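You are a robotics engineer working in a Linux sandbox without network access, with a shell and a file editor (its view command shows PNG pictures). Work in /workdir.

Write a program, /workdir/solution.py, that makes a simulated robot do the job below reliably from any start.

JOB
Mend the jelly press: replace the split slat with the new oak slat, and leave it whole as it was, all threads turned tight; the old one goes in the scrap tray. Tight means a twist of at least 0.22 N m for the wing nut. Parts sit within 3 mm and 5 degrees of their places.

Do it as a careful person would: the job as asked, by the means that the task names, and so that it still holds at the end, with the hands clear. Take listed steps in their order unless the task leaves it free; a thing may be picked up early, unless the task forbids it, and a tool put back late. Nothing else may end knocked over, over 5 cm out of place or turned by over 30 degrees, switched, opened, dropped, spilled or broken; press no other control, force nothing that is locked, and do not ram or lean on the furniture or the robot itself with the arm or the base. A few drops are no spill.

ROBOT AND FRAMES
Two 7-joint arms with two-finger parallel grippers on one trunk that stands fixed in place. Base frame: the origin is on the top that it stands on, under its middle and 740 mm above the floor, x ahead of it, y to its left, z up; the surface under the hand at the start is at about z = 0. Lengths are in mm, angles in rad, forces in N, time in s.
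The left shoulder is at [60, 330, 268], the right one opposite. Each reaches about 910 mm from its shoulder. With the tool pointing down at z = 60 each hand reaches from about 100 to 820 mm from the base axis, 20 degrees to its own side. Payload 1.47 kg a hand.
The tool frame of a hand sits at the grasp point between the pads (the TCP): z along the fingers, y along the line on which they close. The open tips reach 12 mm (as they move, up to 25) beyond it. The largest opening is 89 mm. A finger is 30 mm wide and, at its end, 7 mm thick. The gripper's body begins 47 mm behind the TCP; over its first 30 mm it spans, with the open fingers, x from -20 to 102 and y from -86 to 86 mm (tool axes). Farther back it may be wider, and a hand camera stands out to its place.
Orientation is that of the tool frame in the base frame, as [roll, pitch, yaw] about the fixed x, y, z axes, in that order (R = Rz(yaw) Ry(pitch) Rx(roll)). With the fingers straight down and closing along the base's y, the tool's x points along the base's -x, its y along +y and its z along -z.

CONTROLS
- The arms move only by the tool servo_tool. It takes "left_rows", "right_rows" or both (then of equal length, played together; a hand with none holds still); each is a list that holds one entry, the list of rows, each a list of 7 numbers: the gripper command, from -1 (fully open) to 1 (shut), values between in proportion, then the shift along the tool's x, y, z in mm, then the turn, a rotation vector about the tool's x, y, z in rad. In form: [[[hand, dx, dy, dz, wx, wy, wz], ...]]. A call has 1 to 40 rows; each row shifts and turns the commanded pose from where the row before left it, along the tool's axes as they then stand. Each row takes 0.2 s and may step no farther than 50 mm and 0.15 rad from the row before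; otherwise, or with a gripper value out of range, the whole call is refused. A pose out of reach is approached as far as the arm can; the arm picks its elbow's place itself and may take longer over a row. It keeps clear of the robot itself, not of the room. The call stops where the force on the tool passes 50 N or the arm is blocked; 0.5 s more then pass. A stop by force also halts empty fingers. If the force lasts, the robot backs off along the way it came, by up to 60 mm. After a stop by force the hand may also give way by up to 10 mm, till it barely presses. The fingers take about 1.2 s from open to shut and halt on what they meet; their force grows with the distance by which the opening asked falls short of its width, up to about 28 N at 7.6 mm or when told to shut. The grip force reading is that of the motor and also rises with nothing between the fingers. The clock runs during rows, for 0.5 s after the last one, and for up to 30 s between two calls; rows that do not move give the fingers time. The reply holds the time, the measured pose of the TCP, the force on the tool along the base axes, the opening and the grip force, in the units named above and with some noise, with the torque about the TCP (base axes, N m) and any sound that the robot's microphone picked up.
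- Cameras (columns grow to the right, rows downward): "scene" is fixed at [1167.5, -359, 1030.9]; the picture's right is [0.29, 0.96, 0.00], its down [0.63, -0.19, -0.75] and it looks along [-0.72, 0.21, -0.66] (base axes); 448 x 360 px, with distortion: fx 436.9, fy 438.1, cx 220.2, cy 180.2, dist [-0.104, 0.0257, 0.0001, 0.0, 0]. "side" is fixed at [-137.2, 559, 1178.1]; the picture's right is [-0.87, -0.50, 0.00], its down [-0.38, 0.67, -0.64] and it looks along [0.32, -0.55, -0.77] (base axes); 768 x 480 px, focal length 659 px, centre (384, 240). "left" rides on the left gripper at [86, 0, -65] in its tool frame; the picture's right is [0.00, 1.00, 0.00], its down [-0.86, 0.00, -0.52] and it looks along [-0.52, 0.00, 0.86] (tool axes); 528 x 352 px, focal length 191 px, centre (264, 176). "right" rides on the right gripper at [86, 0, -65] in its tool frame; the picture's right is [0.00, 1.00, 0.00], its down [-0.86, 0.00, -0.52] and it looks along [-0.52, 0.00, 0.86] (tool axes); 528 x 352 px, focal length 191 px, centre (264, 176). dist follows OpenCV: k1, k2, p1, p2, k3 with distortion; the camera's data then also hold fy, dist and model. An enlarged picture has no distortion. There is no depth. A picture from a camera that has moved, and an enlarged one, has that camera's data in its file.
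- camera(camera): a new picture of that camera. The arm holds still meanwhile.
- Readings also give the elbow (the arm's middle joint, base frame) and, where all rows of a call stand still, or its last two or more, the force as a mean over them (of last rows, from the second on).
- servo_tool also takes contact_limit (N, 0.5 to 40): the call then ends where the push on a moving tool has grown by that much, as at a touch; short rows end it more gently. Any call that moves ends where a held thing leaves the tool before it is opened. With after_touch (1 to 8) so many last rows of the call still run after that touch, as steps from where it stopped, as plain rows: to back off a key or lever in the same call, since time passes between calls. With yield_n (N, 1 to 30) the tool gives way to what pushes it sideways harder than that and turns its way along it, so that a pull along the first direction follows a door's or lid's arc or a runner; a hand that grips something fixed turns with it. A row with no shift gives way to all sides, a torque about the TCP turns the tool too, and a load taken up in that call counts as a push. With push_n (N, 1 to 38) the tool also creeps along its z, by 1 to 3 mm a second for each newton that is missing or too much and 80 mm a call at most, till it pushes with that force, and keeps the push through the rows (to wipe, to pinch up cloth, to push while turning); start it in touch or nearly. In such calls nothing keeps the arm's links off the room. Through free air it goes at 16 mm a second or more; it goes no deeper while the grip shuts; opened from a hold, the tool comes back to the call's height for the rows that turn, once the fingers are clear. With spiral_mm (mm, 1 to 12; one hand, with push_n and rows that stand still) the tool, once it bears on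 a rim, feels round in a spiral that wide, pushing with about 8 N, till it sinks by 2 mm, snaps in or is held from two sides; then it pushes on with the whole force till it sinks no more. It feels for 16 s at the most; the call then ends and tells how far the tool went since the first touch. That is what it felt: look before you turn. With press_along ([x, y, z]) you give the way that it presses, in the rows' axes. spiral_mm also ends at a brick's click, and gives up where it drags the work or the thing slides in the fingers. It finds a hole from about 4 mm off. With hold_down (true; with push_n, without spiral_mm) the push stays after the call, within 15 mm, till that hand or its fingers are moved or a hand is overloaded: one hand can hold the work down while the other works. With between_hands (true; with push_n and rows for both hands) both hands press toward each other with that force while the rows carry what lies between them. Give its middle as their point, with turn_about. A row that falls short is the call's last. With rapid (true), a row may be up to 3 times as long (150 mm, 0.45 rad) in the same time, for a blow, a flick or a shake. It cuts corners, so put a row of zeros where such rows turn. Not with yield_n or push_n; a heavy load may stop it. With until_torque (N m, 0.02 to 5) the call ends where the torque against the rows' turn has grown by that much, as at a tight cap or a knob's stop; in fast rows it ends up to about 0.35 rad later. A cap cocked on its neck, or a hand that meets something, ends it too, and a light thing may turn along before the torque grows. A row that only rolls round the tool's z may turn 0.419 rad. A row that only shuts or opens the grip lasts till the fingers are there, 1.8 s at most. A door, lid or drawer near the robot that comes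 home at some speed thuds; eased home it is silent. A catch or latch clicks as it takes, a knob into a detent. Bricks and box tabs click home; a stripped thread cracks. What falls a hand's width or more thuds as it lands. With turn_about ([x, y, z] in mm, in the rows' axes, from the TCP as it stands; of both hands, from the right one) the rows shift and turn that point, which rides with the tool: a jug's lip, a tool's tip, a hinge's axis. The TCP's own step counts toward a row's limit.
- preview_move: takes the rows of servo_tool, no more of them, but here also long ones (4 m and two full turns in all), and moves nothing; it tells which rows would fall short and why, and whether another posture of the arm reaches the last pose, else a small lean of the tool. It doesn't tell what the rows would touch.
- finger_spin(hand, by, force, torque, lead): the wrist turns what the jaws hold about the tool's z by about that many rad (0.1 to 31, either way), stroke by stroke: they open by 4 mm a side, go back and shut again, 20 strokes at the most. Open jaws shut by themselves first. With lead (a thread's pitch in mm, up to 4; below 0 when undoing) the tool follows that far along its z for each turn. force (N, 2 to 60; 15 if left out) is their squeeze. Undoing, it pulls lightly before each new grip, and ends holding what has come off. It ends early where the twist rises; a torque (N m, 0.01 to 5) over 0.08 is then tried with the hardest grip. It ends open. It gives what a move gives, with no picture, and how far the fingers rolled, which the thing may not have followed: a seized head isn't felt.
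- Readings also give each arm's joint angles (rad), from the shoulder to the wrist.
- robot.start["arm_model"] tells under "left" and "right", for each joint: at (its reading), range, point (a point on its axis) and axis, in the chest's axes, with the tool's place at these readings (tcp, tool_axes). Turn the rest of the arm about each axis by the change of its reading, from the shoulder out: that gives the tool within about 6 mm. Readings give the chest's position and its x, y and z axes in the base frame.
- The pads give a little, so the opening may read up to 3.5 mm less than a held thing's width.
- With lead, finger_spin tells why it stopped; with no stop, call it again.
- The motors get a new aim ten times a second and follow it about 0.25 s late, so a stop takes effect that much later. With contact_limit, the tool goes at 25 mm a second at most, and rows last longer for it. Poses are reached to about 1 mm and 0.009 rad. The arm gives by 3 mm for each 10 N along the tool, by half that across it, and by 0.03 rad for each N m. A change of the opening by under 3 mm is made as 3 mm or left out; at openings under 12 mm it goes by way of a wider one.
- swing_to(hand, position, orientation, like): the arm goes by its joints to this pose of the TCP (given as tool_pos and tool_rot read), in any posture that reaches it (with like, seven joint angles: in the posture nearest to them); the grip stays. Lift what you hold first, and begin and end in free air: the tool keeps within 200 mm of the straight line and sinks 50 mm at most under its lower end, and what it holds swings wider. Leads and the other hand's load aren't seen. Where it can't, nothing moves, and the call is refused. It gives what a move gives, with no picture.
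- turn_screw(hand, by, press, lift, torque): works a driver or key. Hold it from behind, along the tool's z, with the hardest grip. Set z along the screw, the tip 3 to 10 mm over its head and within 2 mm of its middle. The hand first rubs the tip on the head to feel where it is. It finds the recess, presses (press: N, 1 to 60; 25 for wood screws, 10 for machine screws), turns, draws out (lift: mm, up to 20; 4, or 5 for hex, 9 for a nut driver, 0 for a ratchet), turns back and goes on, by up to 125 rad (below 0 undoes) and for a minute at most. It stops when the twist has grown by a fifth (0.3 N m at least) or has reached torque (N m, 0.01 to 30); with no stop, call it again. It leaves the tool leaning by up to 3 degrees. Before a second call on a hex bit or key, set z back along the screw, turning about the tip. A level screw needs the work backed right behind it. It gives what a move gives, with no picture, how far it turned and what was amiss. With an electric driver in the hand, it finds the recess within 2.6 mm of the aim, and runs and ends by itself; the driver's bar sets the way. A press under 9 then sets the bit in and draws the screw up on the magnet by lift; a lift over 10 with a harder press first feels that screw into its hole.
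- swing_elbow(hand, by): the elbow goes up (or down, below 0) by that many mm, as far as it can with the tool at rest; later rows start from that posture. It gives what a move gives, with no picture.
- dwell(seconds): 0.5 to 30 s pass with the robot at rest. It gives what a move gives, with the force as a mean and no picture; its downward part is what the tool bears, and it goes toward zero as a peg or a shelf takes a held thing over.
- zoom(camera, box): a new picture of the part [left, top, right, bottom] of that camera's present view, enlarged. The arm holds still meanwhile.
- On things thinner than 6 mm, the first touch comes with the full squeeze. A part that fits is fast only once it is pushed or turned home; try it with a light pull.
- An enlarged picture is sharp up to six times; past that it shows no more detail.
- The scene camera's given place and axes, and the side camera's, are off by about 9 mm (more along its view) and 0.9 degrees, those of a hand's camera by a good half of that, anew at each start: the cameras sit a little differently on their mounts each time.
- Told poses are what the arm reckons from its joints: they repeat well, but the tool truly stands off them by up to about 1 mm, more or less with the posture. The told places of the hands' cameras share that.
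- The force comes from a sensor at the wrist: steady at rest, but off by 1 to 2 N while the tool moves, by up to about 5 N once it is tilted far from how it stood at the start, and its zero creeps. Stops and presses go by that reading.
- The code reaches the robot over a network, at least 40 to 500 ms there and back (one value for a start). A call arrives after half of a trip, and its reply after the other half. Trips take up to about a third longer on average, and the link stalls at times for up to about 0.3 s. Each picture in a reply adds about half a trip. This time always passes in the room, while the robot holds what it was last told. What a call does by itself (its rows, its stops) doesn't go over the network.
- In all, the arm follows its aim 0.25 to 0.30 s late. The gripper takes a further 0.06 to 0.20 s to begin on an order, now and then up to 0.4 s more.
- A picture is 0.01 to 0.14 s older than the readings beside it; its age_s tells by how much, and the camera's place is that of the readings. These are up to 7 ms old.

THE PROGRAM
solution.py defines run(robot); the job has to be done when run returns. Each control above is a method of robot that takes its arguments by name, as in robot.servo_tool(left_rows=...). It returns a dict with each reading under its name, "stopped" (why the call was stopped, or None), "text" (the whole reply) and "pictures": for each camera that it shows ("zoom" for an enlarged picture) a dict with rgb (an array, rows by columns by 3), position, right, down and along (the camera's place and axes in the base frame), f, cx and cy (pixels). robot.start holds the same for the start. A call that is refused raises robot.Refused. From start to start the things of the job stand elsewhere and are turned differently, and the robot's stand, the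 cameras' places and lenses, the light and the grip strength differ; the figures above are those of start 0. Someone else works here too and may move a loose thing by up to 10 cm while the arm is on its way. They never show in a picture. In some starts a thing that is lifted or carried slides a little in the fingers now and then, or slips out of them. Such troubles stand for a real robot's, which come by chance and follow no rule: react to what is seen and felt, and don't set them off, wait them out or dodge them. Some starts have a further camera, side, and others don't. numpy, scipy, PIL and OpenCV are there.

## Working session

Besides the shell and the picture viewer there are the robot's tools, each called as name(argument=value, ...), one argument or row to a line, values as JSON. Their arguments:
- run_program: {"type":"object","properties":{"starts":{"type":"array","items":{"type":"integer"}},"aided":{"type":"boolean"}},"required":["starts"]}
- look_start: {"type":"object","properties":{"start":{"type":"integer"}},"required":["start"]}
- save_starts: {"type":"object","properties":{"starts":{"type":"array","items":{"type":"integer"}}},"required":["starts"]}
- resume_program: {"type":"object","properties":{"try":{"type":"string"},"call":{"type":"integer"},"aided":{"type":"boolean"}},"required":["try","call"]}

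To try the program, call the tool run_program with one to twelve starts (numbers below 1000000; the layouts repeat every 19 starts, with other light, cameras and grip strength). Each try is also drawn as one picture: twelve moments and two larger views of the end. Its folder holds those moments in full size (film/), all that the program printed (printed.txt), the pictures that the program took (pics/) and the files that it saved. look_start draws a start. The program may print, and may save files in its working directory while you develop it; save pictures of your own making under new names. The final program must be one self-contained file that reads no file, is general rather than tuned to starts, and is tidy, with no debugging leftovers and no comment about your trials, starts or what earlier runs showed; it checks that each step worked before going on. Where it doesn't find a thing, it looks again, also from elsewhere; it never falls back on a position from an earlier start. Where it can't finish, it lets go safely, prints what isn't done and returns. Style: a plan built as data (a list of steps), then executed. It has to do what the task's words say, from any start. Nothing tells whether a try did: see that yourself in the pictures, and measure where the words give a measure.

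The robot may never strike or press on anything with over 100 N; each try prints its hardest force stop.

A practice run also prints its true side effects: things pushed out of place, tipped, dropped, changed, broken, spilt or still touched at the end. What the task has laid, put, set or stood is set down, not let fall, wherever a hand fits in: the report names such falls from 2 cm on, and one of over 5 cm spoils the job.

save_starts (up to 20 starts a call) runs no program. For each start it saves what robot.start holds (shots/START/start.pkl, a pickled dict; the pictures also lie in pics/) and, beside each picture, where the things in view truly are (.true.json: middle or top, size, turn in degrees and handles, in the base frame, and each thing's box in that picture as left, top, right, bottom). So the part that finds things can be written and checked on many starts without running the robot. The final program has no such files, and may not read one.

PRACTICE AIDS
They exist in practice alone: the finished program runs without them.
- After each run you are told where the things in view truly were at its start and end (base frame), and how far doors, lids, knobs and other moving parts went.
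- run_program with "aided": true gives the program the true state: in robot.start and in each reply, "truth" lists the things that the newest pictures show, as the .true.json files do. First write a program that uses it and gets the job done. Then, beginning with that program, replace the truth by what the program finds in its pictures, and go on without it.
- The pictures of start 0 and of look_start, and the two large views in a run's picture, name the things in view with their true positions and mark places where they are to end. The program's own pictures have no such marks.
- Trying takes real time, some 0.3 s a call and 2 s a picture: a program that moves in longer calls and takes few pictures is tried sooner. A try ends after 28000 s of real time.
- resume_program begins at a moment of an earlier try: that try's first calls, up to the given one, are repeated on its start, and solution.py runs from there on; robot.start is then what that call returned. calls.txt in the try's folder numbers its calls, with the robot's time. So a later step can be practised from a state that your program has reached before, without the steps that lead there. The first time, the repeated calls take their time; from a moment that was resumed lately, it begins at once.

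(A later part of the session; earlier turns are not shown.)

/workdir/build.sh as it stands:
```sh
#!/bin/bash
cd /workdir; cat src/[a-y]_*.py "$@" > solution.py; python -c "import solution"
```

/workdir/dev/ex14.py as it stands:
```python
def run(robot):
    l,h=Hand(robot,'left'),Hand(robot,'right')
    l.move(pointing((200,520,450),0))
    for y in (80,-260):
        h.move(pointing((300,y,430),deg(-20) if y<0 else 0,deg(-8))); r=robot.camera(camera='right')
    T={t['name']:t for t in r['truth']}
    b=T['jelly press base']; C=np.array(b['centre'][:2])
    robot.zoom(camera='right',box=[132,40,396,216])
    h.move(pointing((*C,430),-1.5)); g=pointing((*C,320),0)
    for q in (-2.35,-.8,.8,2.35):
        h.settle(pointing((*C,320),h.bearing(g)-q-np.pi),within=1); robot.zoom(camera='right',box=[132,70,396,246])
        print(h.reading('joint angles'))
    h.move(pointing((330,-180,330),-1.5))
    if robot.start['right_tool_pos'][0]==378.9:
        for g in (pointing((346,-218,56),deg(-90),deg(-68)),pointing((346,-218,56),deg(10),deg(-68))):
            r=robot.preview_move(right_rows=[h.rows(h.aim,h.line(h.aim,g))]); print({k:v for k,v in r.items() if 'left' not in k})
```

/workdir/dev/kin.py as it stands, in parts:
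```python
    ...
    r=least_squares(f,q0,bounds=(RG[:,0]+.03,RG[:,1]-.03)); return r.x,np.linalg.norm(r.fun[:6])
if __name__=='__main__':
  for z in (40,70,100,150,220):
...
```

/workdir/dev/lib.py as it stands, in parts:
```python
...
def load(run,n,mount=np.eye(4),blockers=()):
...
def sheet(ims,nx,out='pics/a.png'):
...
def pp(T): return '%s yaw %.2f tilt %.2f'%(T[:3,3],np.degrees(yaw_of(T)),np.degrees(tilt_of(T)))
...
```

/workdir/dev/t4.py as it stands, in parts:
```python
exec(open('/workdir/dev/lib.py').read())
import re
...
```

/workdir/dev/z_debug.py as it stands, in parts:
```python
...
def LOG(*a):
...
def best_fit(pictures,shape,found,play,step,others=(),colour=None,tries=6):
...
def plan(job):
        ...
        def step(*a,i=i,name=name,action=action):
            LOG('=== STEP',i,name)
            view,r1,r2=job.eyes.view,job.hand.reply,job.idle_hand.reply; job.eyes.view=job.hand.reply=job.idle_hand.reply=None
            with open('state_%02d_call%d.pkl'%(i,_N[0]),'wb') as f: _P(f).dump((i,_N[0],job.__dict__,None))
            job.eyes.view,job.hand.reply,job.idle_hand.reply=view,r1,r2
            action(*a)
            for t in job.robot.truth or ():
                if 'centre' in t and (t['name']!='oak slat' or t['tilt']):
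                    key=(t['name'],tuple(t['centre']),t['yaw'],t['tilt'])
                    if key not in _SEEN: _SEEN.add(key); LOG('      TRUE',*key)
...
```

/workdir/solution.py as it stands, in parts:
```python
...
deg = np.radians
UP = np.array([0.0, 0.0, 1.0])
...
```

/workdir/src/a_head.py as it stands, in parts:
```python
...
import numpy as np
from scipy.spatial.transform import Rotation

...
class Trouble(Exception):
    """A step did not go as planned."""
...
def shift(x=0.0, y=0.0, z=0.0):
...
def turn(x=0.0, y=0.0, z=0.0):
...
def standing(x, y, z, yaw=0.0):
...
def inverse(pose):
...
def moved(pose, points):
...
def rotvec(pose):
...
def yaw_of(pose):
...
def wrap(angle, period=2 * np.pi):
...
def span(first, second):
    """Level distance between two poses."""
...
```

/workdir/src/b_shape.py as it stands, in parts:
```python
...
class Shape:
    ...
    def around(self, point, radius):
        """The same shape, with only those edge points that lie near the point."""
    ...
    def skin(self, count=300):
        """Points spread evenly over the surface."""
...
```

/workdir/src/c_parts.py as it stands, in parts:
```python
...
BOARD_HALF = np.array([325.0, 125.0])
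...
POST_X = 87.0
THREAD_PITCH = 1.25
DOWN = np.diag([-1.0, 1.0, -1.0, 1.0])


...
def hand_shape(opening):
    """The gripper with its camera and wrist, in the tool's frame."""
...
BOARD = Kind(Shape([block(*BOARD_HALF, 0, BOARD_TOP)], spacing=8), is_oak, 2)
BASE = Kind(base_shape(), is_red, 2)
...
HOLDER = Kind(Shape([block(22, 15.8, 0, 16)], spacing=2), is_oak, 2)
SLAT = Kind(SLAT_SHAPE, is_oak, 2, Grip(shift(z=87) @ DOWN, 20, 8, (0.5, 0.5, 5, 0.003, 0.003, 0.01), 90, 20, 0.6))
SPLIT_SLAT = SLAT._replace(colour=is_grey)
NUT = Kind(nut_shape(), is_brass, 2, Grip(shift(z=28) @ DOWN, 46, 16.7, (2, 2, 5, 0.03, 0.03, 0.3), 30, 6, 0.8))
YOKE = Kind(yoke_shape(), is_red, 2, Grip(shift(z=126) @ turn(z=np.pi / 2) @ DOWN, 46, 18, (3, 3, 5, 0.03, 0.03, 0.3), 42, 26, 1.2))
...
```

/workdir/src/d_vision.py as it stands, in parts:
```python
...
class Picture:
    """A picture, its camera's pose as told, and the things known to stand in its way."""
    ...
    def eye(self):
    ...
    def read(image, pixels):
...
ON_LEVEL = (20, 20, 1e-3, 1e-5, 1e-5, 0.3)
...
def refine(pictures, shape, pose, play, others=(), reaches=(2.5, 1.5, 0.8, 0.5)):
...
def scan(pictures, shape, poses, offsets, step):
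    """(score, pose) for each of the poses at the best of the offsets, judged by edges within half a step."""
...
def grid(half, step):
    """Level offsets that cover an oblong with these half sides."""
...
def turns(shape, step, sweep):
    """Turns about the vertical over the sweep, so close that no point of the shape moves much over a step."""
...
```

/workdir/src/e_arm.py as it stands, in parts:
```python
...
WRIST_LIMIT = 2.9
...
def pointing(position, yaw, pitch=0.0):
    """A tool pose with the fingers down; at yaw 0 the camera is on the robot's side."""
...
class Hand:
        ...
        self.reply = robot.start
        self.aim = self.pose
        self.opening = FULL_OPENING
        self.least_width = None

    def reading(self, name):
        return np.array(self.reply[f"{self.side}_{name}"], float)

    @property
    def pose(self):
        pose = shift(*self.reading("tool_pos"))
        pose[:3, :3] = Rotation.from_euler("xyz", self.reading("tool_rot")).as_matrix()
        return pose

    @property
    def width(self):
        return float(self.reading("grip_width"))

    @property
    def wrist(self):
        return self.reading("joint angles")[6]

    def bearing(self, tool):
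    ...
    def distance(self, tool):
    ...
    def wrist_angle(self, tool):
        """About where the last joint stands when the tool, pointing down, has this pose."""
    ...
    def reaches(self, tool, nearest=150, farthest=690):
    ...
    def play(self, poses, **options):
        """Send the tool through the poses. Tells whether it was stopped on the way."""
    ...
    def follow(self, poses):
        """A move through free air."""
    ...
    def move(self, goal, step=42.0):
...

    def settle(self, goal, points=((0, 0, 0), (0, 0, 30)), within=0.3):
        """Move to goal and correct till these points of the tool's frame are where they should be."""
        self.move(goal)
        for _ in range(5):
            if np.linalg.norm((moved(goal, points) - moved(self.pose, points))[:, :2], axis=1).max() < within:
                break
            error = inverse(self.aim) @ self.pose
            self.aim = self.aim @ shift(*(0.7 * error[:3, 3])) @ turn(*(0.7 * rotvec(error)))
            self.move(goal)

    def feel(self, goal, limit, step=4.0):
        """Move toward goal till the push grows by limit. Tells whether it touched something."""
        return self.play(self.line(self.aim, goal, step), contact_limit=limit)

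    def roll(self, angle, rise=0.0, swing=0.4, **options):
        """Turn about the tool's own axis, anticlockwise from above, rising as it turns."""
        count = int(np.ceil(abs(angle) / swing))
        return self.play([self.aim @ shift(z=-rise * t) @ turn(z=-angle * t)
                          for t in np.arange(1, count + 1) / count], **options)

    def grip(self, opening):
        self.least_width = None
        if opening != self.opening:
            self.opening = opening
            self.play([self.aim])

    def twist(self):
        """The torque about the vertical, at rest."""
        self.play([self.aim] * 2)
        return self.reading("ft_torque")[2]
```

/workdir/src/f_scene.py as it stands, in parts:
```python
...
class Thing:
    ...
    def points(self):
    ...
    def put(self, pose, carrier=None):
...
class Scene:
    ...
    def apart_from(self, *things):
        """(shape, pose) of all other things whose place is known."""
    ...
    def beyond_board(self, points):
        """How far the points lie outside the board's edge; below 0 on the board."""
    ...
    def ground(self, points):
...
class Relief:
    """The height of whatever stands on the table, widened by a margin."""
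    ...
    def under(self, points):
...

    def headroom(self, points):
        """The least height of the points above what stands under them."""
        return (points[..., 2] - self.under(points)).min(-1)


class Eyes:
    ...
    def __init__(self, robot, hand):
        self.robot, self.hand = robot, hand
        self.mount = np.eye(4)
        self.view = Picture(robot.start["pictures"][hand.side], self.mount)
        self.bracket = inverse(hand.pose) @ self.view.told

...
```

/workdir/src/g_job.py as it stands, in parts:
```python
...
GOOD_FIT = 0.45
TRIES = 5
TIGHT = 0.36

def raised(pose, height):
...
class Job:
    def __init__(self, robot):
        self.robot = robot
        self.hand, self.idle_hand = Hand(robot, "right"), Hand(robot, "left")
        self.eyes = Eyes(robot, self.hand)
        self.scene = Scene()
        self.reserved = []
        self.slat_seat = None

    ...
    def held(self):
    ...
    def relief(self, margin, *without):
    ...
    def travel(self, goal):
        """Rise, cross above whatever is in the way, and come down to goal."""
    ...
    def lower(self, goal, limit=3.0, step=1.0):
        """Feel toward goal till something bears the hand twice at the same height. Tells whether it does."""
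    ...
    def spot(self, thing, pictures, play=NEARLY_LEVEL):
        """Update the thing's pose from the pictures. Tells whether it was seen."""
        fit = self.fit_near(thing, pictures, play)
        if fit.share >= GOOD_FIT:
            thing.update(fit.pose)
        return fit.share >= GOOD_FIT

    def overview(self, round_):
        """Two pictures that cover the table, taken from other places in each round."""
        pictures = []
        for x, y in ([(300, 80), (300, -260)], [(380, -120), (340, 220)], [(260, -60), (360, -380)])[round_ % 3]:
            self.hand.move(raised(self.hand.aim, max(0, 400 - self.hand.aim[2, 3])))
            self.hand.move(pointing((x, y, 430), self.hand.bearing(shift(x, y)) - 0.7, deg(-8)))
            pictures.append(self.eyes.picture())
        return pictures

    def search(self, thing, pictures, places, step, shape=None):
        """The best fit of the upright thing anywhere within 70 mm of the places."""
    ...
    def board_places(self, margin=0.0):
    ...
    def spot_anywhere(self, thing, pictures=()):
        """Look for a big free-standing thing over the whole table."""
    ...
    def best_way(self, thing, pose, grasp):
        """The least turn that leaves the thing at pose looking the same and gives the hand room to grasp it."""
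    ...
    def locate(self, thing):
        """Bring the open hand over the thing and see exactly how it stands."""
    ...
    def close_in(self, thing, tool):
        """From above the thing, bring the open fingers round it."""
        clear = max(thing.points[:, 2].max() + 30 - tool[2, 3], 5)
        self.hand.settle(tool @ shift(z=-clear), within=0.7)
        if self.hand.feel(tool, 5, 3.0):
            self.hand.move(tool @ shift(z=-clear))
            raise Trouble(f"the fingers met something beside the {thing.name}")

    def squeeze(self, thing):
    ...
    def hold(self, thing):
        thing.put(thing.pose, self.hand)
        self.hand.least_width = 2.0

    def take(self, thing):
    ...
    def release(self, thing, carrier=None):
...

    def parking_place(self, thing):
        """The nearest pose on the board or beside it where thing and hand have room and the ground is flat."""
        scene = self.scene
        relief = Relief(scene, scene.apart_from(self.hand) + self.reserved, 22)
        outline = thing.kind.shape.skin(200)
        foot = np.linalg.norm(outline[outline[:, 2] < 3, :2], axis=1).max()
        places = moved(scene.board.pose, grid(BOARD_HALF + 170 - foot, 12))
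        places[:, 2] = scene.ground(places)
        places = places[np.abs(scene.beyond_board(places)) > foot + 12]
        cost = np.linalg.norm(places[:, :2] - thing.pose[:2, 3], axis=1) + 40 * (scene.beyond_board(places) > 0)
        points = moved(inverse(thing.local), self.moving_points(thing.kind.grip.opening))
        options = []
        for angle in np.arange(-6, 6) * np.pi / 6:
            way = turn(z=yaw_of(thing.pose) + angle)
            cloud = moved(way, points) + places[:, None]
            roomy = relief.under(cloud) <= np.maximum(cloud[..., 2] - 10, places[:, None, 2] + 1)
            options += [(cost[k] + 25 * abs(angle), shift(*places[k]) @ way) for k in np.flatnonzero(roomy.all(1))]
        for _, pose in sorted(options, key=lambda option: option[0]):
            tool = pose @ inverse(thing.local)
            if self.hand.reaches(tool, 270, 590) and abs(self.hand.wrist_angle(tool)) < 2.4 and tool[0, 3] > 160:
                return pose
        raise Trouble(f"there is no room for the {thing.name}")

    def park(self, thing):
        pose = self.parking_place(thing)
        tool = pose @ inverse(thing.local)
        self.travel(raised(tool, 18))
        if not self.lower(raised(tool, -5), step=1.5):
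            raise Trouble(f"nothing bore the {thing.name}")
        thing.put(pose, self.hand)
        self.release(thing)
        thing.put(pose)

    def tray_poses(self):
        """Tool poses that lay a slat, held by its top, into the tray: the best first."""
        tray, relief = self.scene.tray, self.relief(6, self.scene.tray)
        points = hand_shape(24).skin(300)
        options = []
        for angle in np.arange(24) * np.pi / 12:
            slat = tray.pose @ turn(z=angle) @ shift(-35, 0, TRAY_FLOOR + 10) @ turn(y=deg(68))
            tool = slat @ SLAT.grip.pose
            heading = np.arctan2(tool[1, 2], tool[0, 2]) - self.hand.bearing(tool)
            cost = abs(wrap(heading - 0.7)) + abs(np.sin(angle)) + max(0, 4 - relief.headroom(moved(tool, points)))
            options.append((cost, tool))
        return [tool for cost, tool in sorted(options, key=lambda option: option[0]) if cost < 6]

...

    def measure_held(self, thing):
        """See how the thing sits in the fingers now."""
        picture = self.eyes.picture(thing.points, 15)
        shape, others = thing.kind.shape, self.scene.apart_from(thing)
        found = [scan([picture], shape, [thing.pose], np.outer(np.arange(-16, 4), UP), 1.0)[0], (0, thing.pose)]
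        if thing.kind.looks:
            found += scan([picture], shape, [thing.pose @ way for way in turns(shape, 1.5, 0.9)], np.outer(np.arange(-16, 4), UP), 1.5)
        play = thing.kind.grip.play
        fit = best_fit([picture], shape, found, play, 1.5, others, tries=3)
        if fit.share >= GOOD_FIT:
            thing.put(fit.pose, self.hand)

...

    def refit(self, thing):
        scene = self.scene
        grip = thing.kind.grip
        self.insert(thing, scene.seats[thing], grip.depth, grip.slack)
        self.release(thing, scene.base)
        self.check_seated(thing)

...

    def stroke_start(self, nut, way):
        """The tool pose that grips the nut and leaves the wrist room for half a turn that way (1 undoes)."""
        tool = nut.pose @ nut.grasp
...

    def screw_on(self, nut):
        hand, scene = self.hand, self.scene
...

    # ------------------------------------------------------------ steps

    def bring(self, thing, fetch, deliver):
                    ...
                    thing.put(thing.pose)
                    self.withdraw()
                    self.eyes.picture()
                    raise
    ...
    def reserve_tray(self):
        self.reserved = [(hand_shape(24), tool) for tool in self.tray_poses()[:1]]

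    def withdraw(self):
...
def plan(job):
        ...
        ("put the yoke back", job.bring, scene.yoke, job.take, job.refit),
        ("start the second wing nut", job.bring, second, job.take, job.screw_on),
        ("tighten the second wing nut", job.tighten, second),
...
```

```bash
cd /workdir && python - <<'E'
s=open('src/e_arm.py').read()
old=s[s.index("    def settle("):s.index("    def feel(")]
new='''    def settle(self, goal, within=0.8):
        """Move to goal, and correct where the tool stays farther off than that."""
        self.move(goal)
        for _ in range(3):
            if np.linalg.norm((goal - self.pose)[:3, 3]) < within:
                break
            self.trim(0.6)
            self.move(goal)

    def trim(self, share):
        """Take a share of the tool's present error into account in the moves that follow."""
        error = inverse(self.aim) @ self.pose
        self.aim = self.aim @ shift(*(share * error[:3, 3])) @ turn(*(share * rotvec(error)))

'''
s=s.replace(old,new)
old=s[s.index("    def twist("):]
s=s.replace(old,'''    @property
    def twist(self):
        """The torque about the vertical."""
        return self.reading("ft_torque")[2]


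''')
open('src/e_arm.py','w').write(s)

s=open('src/c_parts.py').read()
s=s.replace("46, 16.7, (2, 2, 5, 0.03, 0.03, 0.3), 30, 6, 0.8))","46, 16.7, (0.05, 0.05, 5, 0.01, 0.01, 0.3), 30, 6, 1.0))")
s=s.replace("90, 20, 0.6))","90, 20, 0.45))")
open('src/c_parts.py','w').write(s)

s=open('src/g_job.py').read()
s=s.replace("self.hand.settle(tool @ shift(z=-clear), within=0.7)","self.hand.settle(tool @ shift(z=-clear))")
s=s.replace('''        thing.put(thing.pose, self.hand)
        self.hand.least_width = 2.0
''','''        """The thing rides with the hand from now on; the pads have centred it between them."""
        thing.put(thing.pose, self.hand)
        thing.local = shift(y=-(thing.local @ thing.grasp)[1, 3]) @ thing.local
        self.hand.least_width = 2.0
''')
# parking
old=s[s.index("    def parking_place("):s.index("    def park(")]
new='''    def parking_place(self, thing):
        """The nearest pose on the board or beside it where thing and hand have room and the ground is flat."""
        scene, hand = self.scene, self.hand
        others = scene.apart_from(hand, thing)
        outline = thing.kind.shape.skin(200)
        gripper = moved(thing.grasp, hand_shape(thing.kind.grip.opening).skin(800))
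        foot = np.linalg.norm(outline[outline[:, 2] < 3, :2], axis=1).max()
        places = moved(scene.board.pose, grid(BOARD_HALF + 190 - foot, 12))
        places[:, 2] = scene.ground(places)
        places = places[np.abs(scene.beyond_board(places)) > foot + 10]
        cost = np.linalg.norm(places[:, :2] - thing.pose[:2, 3], axis=1) + 40 * (scene.beyond_board(places) > 0)
        ways = [turn(z=yaw_of(thing.pose) + angle) for angle in np.arange(-6, 6) * np.pi / 6]
        options = sorted((cost[k] + 13 * abs(j - 6), k, j) for k in range(len(places)) for j in range(len(ways)))
        for margin, reserved in ((20, self.reserved), (12, self.reserved), (10, [])):
            room = [(Relief(scene, others + reserved, margin), outline), (Relief(scene, others, margin), gripper)]
            open_ground = room[0][0].under(places) <= places[:, 2] + 1
            for _, k, j in options:
                if open_ground[k]:
                    pose = shift(*places[k]) @ ways[j]
                    tool = pose @ thing.grasp
                    if (hand.reaches(tool, 250, 600) and abs(hand.wrist_angle(tool)) < 2.5 and tool[0, 3] > 150
                            and all(relief.admits(moved(pose, points), pose[2, 3]) for relief, points in room)):
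                        return pose
        raise Trouble(f"there is no room for the {thing.name}")

'''
s=s.replace(old,new)
s=s.replace('''        points = hand_shape(24).skin(300)
''','''        points = hand_shape(24).skin(2000)
''').replace("self.relief(6, self.scene.tray)","self.relief(10, self.scene.tray, self.scene.split_slat)")
old=s[s.index("    def measure_held("):s.index("    def refit(")]
new='''    def measure_held(self, thing, picture=None):
        """See how the thing sits in the fingers now: it may have slid down in them."""
        picture = picture or self.eyes.picture(thing.points, 15)
        shape, others, slides = thing.kind.shape, self.scene.apart_from(thing), np.outer(np.arange(-16, 4), UP)
        found = [(1, thing.pose), *scan([picture], shape, [thing.pose], slides, 1.0)]
        if thing.kind is NUT:
            found += scan([picture], shape, [thing.pose @ way for way in turns(shape, 1.5, 0.9)], slides, 1.5)
        fit = best_fit([picture], shape, found, thing.kind.grip.play, 1.5, others, tries=3)
        if fit.share >= GOOD_FIT:
            thing.put(fit.pose, self.hand)

    def aim_at(self, thing, seat):
        """From just above the seat, measure where the press stands and how the thing is held."""
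        base = self.scene.base
        if not self.spot(base, [self.eyes.picture(base.points)]):
            self.spot_anywhere(base)
            raise Trouble("the press had been moved")
        picture = self.eyes.picture(np.vstack([thing.points, moved(base.pose @ seat, [[0, 0, 5]])]), 15)
        self.measure_held(thing, picture)
        if thing.kind is NUT:
            stud = BASE.shape.around(seat[:3, 3], 12)
            fit = refine([picture], stud, base.pose, (2, 2, 0.3, 1e-5, 1e-5, 1e-5), self.scene.apart_from(base) + [(YOKE.shape, self.scene.yoke.pose)])
            if fit.share >= GOOD_FIT:
                base.put(fit.pose)

    def insert(self, thing, seat):
        """Bring the held thing down into its seat. Where it meets the rim, try the likeliest place not yet tried."""
        base, hand, grip = self.scene.base, self.hand, thing.kind.grip
        seat = seat @ self.best_way(thing, base.pose @ seat, inverse(thing.local))

        def tool(height, offset=(0, 0, 0)):
            return base.pose @ seat @ shift(*offset) @ shift(z=height) @ inverse(thing.local)

        def place():
            return (inverse(base.pose @ seat) @ thing.pose)[:3, 3]

        self.travel(tool(grip.hover))
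        self.aim_at(thing, seat)
        hand.trim(1.0)
        hand.move(tool(grip.hover - 2))
        if hand.feel(tool(grip.depth + 4), 4, 3.0):
            self.measure_held(thing)
        offsets = grid(4 * grip.slack, grip.slack / 3)
        covers = np.exp(-(np.linalg.norm(offsets - offsets[:, None], axis=2) / grip.slack) ** 4)
        chance = 1 / (1 + (np.linalg.norm(offsets, axis=1) / grip.slack) ** 2) ** 2
        for attempt in range(20):
            offset = offsets[np.argmax(covers @ chance)]
            hand.trim(0.5)
            hand.move(tool(grip.depth + 3, offset))
            self.lower(tool(-4, offset))
            if place()[2] > 1.5 and (attempt % 3 == 1 or abs(place()[2] - grip.depth) > 1.5):
                self.measure_held(thing)
            if 1.5 < place()[2] < grip.depth - 2:
                self.lower(tool(-4, offset), 8)
            if place()[2] < 1.5:
                return
            chance *= 1 - 0.85 * np.exp(-(np.linalg.norm((offsets - place())[:, :2], axis=1) / grip.slack) ** 4)
        hand.move(tool(grip.hover))
        raise Trouble(f"the {thing.name} would not go into its place")

'''
s=s.replace(old,new)
s=s.replace('''        grip = thing.kind.grip
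        self.insert(thing, scene.seats[thing], grip.depth, grip.slack)
''','''        self.insert(thing, scene.seats[thing])
''')
old=s[s.index("    def screw_on("):s.index("    # ------------------------------------------------------------ steps")]
new='''    def set_on_stud(self, nut):
        hand, base = self.hand, self.scene.base
        seat = self.scene.seats[nut] @ shift(z=THREAD_LENGTH)
        stud = base.pose @ seat
        tool = pointing(stud[:3, 3], hand.bearing(stud) - np.pi / 2)
        self.insert(nut, seat @ turn(z=yaw_of(tool @ nut.local) - yaw_of(stud)))
        self.release(nut, base)

    def tighten(self, nut):
        hand, base, seat = self.hand, self.scene.base, self.scene.seats[nut]
        tool = self.start_strokes(nut, -1)
        for _ in range(24):
            zero = hand.twist
            self.squeeze(nut)
            if hand.roll(-np.pi, -THREAD_PITCH / 2, 0.25, until_torque=0.15):
                firm = 0
                while firm < 2 and hand.wrist < WRIST_LIMIT + 0.08:
                    hand.roll(-0.05)
                    firm += hand.twist - zero > TIGHT
                if firm == 2:
                    nut.put(nut.pose @ turn(z=yaw_of(hand.pose @ DOWN) - yaw_of(nut.pose)), base)
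                    self.release(nut, base)
                    return
            sink = np.clip(nut.local[2, 3] - seat[2, 3], 0, THREAD_PITCH / 2)
            tool = raised(tool, -sink)
            nut.put(raised(nut.pose, -sink), base)
            self.stroke_back(tool)
        raise Trouble(f"the {nut.name} did not come tight")

'''
s=s.replace(old,new)
old=s[s.index("    def stroke_start("):s.index("    def set_on_stud(")]
new='''    def start_strokes(self, nut, way):
        """Bring the fingers round the nut so that the wrist has room for half a turn that way (1 undoes)."""
        hand = self.hand
        self.locate(nut)
        tool = nut.pose @ nut.grasp
        middle = wrap(hand.wrist_angle(tool) - way * np.pi / 2, np.pi)
        wrist = np.clip(middle, np.pi / 2 - WRIST_LIMIT, WRIST_LIMIT - np.pi / 2) + way * np.pi / 2
        tool = tool @ turn(z=wrist - hand.wrist_angle(tool))
        hand.roll(hand.wrist_angle(hand.aim) - wrist)
        self.close_in(nut, tool)
        return tool

    def stroke_back(self, tool):
        hand = self.hand
        hand.grip(NUT.grip.opening)
        hand.trim(0.7)
        angle = hand.wrist + wrap(hand.wrist_angle(hand.aim) - hand.wrist) - hand.wrist_angle(tool)
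        hand.follow([*hand.rolled(angle), tool])

    def unscrew(self, nut):
        hand, base = self.hand, self.scene.base
        tool = self.start_strokes(nut, 1)
        for _ in range(24):
            self.squeeze(nut)
            if hand.roll(np.pi, THREAD_PITCH / 2):
                raise Trouble(f"the {nut.name} would not turn")
            tool = raised(tool, THREAD_PITCH / 2)
            nut.put(raised(nut.pose, THREAD_PITCH / 2), base)
            if nut.local[2, 3] > self.scene.seats[nut][2, 3] + THREAD_LENGTH - 2:
                end = hand.aim
                if not hand.feel(raised(end, 4), 3, 1.0):
                    nut.put(hand.pose @ inverse(nut.grasp))
                    self.hold(nut)
                    hand.move(raised(hand.aim, 12), 6)
                    return
                hand.move(end)
            self.stroke_back(tool)
        raise Trouble(f"the {nut.name} did not come off")

'''
s=s.replace(old,new)
s=s.replace("job.screw_on","job.set_on_stud")
s=s.replace("TIGHT = 0.36","TIGHT = 0.33")
s=s.replace('''        """Update the thing's pose from the pictures. Tells whether it was seen."""
''','''        """Update the thing's pose from the pictures. Tells whether it was seen."""
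        if thing.carrier is None and thing is not self.scene.base:
            thing.put(standing(*thing.pose[:2, 3], self.scene.ground(thing.pose[:3, 3]), yaw_of(thing.pose)))
''')
open('src/g_job.py','w').write(s)

s=open('src/c_parts.py').read()
s=s.replace("THREAD_PITCH = 1.25\n","THREAD_PITCH = 1.25\nTHREAD_LENGTH = 8.0\n")
open('src/c_parts.py','w').write(s)

s=open('src/e_arm.py').read()
old=s[s.index("    def roll("):s.index("    def grip(")]
new='''    def rolled(self, angle, rise=0.0, swing=0.4):
        """Poses that turn the tool about its own axis, anticlockwise from above, rising as they turn."""
        count = int(abs(angle) / swing) + 1
        return [self.aim @ shift(z=-rise * t) @ turn(z=-angle * t) for t in np.arange(1, count + 1) / count]

    def roll(self, angle, rise=0.0, swing=0.4, **options):
        return self.play(self.rolled(angle, rise, swing), **options)

'''
s=s.replace(old,new)
open('src/e_arm.py','w').write(s)

s=open('src/f_scene.py').read()
s=s.replace('''    def headroom(self, points):''','''    def admits(self, points, ground):
        """Whether all the points are over bare ground or well above what stands there."""
        return np.all(self.under(points) <= np.maximum(points[:, 2] - 10, ground + 1))

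    def headroom(self, points):''')
open('src/f_scene.py','w').write(s)
E
cat > dev/t5.py <<'E'
exec(open('/workdir/dev/lib.py').read())
import sys
class R:
    Refused=Exception
def layout(s):
    f=f'/workdir/dev/lay_{s}.pkl'
    st=pickle.load(open(f'/workdir/shots/{s}/start.pkl','rb')); r=R(); r.start=st; job=Job(r); sc=job.scene
    if not os.path.exists(f):
        T={}
        for g in glob.glob(f'shots/{s}/**/*.true.json',recursive=True):
            d=json.load(open(g)); d=d if isinstance(d,list) else d.get('things',d)
            for t in d:
                if 'centre' in t and (t['name']!='oak slat' or t['centre'][2]<60): T[t['name']]=t
        P=[Picture(st['pictures'][c],np.eye(4)) for c in ('scene','side','right') if c in st['pictures']]
        ways=[standing(320,-30,0,-np.pi/2)@w for w in turns(BOARD.shape,12,np.pi/2)]
        b=best_fit(P[:1],BOARD.shape,scan(P[:1],BOARD.shape,ways,grid((150,220),12),12),ON_LEVEL,12); sc.board.put(b.pose)
        tr=max((job.search(sc.tray,[p],job.board_places(),8) for p in P),key=lambda f:f.share)
        pose=lambda t:standing(*t['centre'][:2],12,deg(t['yaw']))
        pickle.dump((b.pose,tr.pose,pose(T['jelly press base']),pose(T['oak slat'])),open(f,'wb')); print('fit',s,b.share,tr.share,pp(b.pose),pp(tr.pose))
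    b,tr,base,sl=pickle.load(open(f,'rb')); sc.board.put(b); sc.tray.put(tr); sc.base.put(base); sc.new_slat.put(sl); sc.holder.put(sl)
    return job
if __name__=='__main__':
  ims=[]
  for s in range(19):
    job=layout(s); sc=job.scene; t0=time.time(); job.reserve_tray(); out=[]
    for th in [*sc.nuts,sc.yoke,sc.collar,sc.hoop]:
        th.grasp=job.best_way(th,th.pose,th.grasp)@th.grasp
        try: p=job.parking_place(th); out.append(round(span(p,th.pose))); th.put(p)
        except Trouble as e: out.append(None)
    n=len(job.tray_poses()); print(s,out,'tray options',n,'%.1fs'%(time.time()-t0))
    H=Relief(sc,sc.apart_from(),0).heights[100:400,100:650]; Hr=Relief(sc,job.reserved,0).heights[100:400,100:650]
    im=np.dstack([np.clip(H*2+40*(H>0),0,255)]*3).astype(np.uint8); im[(Hr>13)&(H<13),0]=200
    im=im[::-1,::-1].copy(); cv2.putText(im,str(s),(5,290),0,.8,(255,255,0),2); ims.append(cv2.resize(im,None,fx=.6,fy=.6,interpolation=cv2.INTER_AREA))
  sheet(ims,4)
E
python dev/t5.py | grep -v "^fit"
```

```text
0 [96, 100, 136, 178, 582] tray options 2 0.8s
1 [97, 98, 130, 227, 335] tray options 3 0.9s
2 [93, 124, 150, 434, 427] tray options 5 1.8s
3 [94, 99, 165, 534, None] tray options 4 2.1s
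4 [103, 95, 145, 200, 269] tray options 6 1.1s
5 [174, 100, 162, 180, 177] tray options 4 0.9s
6 [93, 104, 157, 207, 370] tray options 6 2.3s
7 [93, 101, 149, 210, 530] tray options 7 1.8s
8 [211, 100, 354, 508, 495] tray options 3 3.9s
9 [110, 93, 152, 573, 584] tray options 3 1.3s
10 [94, 98, 128, 303, 561] tray options 6 1.8s
11 [93, 90, 164, 181, 216] tray options 6 0.6s
12 [89, 100, 160, 180, 531] tray options 6 1.0s
13 [206, 99, 180, 177, 625] tray options 5 1.5s
14 [89, 101, 157, 180, 517] tray options 4 1.4s
15 [158, 103, 127, 187, 603] tray options 5 1.3s
16 [92, 92, 145, 211, 256] tray options 3 1.2s
17 [133, 101, 150, 571, 592] tray options 5 2.9s
18 [185, 117, 149, 230, 258] tray options 8 1.1s
```

View /workdir/pics/a.png

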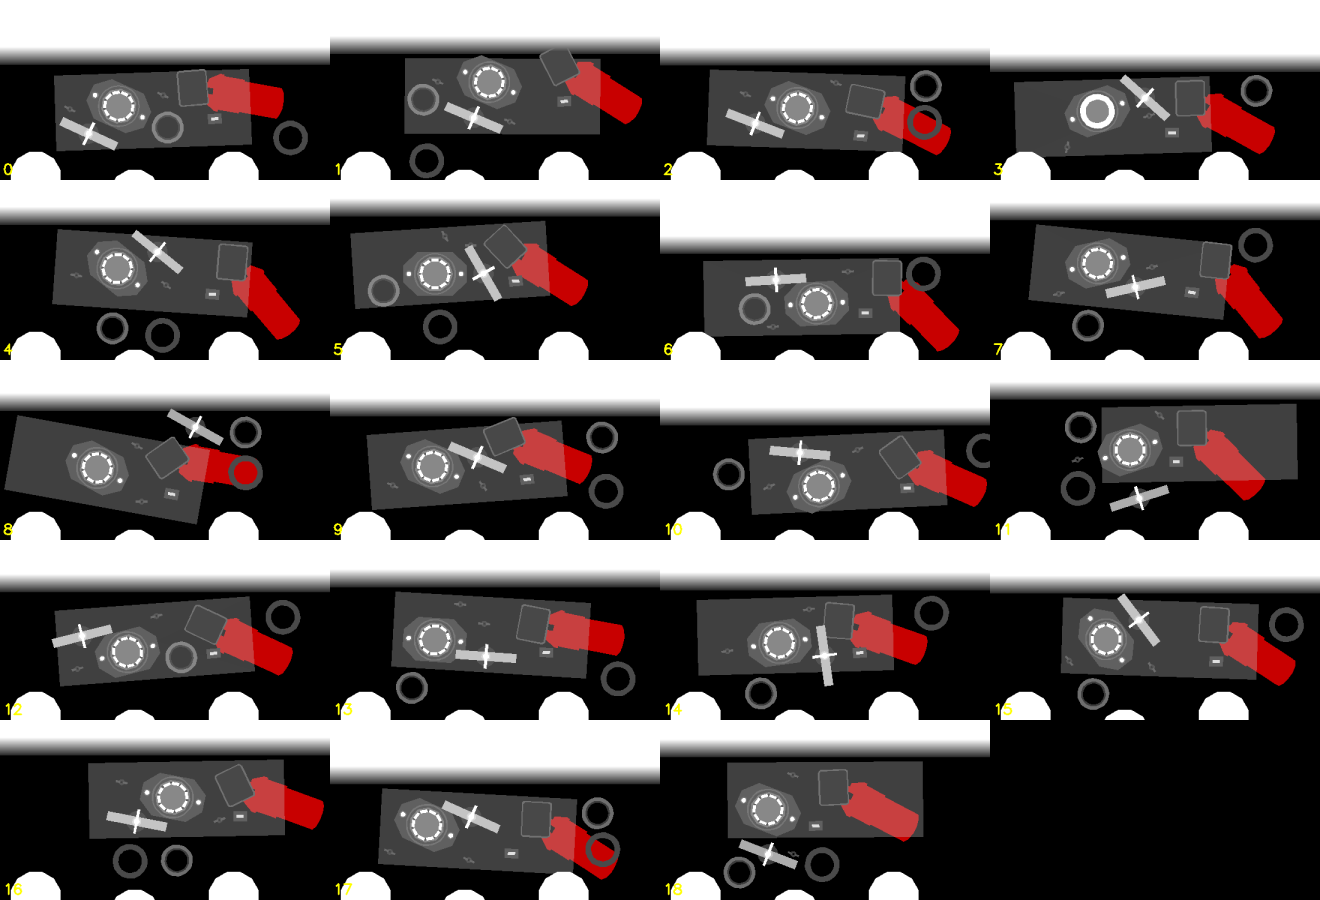

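```bash
cd /workdir && python - <<'E'
s=open('src/g_job.py').read()
old=s[s.index("        for margin, reserved in"):s.index("        raise Trouble(f\"there is no room")]
new='''        reserved = cKDTree(self.reserved)
        for margin, farthest in ((20, 600), (14, 640), (8, 655)):
            relief = Relief(scene, others, margin)
            open_ground = relief.under(places) <= places[:, 2] + 1
            for _, k, j in options:
                if open_ground[k]:
                    pose = shift(*places[k]) @ ways[j]
                    tool = pose @ thing.grasp
                    if (hand.reaches(tool, 250, farthest) and abs(hand.wrist_angle(tool)) < 2.5 and tool[0, 3] > 150
                            and relief.admits(moved(pose, np.vstack([outline, gripper])), pose[2, 3])
                            and reserved.query(moved(pose, outline))[0].min() > margin + 5):
                        return pose
'''
s=s.replace(old,new)
s=s.replace("self.reserved = []","self.reserved = np.empty((0, 3))")
s=s.replace("self.reserved = [(hand_shape(24), tool) for tool in self.tray_poses()[:1]]","""for tool in self.tray_poses()[:1]:
            self.reserved = np.vstack([moved(raised(tool, height), hand_shape(24).skin(2000)) for height in (0, 60)])""")
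s=s.replace('''            self.hand.move(raised(self.hand.aim, max(0, 400 - self.hand.aim[2, 3])))
''','''            self.withdraw()
''')
open('src/g_job.py','w').write(s)
s=open('src/a_head.py').read()
s=s.replace("from scipy.spatial.transform","from scipy.spatial import cKDTree\nfrom scipy.spatial.transform")
open('src/a_head.py','w').write(s)
s=open('dev/t5.py').read()
s=s.replace("; Hr=Relief(sc,job.reserved,0).heights[100:400,100:650]","").replace("; im[(Hr>13)&(H<13),0]=200","; c=((job.reserved[:2000,:2]-Relief.CORNER)/2-100).astype(int).clip(0,[299,549]); im[c[:,0],c[:,1],0]=255")
s=s.replace("out.append(round(span(p,th.pose)))","out.append((round(span(p,th.pose)),round(job.hand.distance(p@th.grasp))))")
open('dev/t5.py','w').write(s)
E
python dev/t5.py | grep -v "^fit"
```

```text
0 [(96, 591), (100, 359), (136, 504), (178, 269), (521, 257)] tray options 2 1.3s
1 [(97, 526), (98, 257), (130, 358), (227, 531), (335, 493)] tray options 3 1.1s
2 [(93, 565), (124, 367), (150, 495), (432, 260), (475, 264)] tray options 5 1.6s
3 [(94, 531), (99, 321), (165, 371), (487, 250), (188, 619)] tray options 4 2.4s
4 [(103, 590), (95, 328), (145, 432), (200, 463), (269, 292)] tray options 6 1.4s
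5 [(174, 564), (100, 483), (162, 386), (180, 591), (177, 470)] tray options 4 1.2s
6 [(93, 414), (104, 322), (157, 469), (207, 474), (390, 251)] tray options 6 1.3s
7 [(93, 588), (101, 383), (149, 375), (210, 512), (530, 346)] tray options 7 1.8s
8 [(211, 442), (100, 328), (354, 387), (484, 252), (174, 632)] tray options 3 5.6s
9 [(110, 595), (93, 318), (152, 391), (511, 251), (580, 260)] tray options 3 2.5s
10 [(94, 447), (98, 313), (128, 419), (303, 554), (506, 301)] tray options 6 1.9s
11 [(93, 551), (90, 458), (164, 309), (181, 581), (216, 485)] tray options 6 1.0s
12 [(89, 545), (100, 423), (160, 572), (180, 308), (501, 264)] tray options 6 1.8s
13 [(206, 509), (99, 407), (180, 328), (177, 467), (595, 257)] tray options 5 2.0s
14 [(89, 596), (101, 456), (157, 307), (180, 497), (463, 252)] tray options 4 1.8s
15 [(158, 548), (103, 291), (127, 429), (187, 488), (599, 267)] tray options 5 1.5s
16 [(92, 534), (92, 260), (145, 409), (211, 257), (256, 403)] tray options 3 1.5s
17 [(133, 598), (101, 339), (150, 407), (571, 252), (616, 257)] tray options 5 2.1s
18 [(185, 527), (117, 363), (149, 442), (230, 557), (258, 304)] tray options 8 2.2s
```

```bash
cd /workdir && cat > /tmp/zz_undo.py <<'E'
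_run2=run
def run(robot):
    _run2(robot); job=_J[0]; nut=job.scene.nuts[0]
    if nut.carrier is job.scene.base and nut.local[2,3]<182 and job.scene.new_slat.carrier is job.scene.base:
        LOG('=== UNDO'); job.start_strokes(nut,1); job.squeeze(nut)
        for k in range(14): job.hand.roll(0.04)
        job.release(nut,job.scene.base)
E
./build.sh dev/z_debug.py /tmp/zz_undo.py
```

```text
(no output)
```

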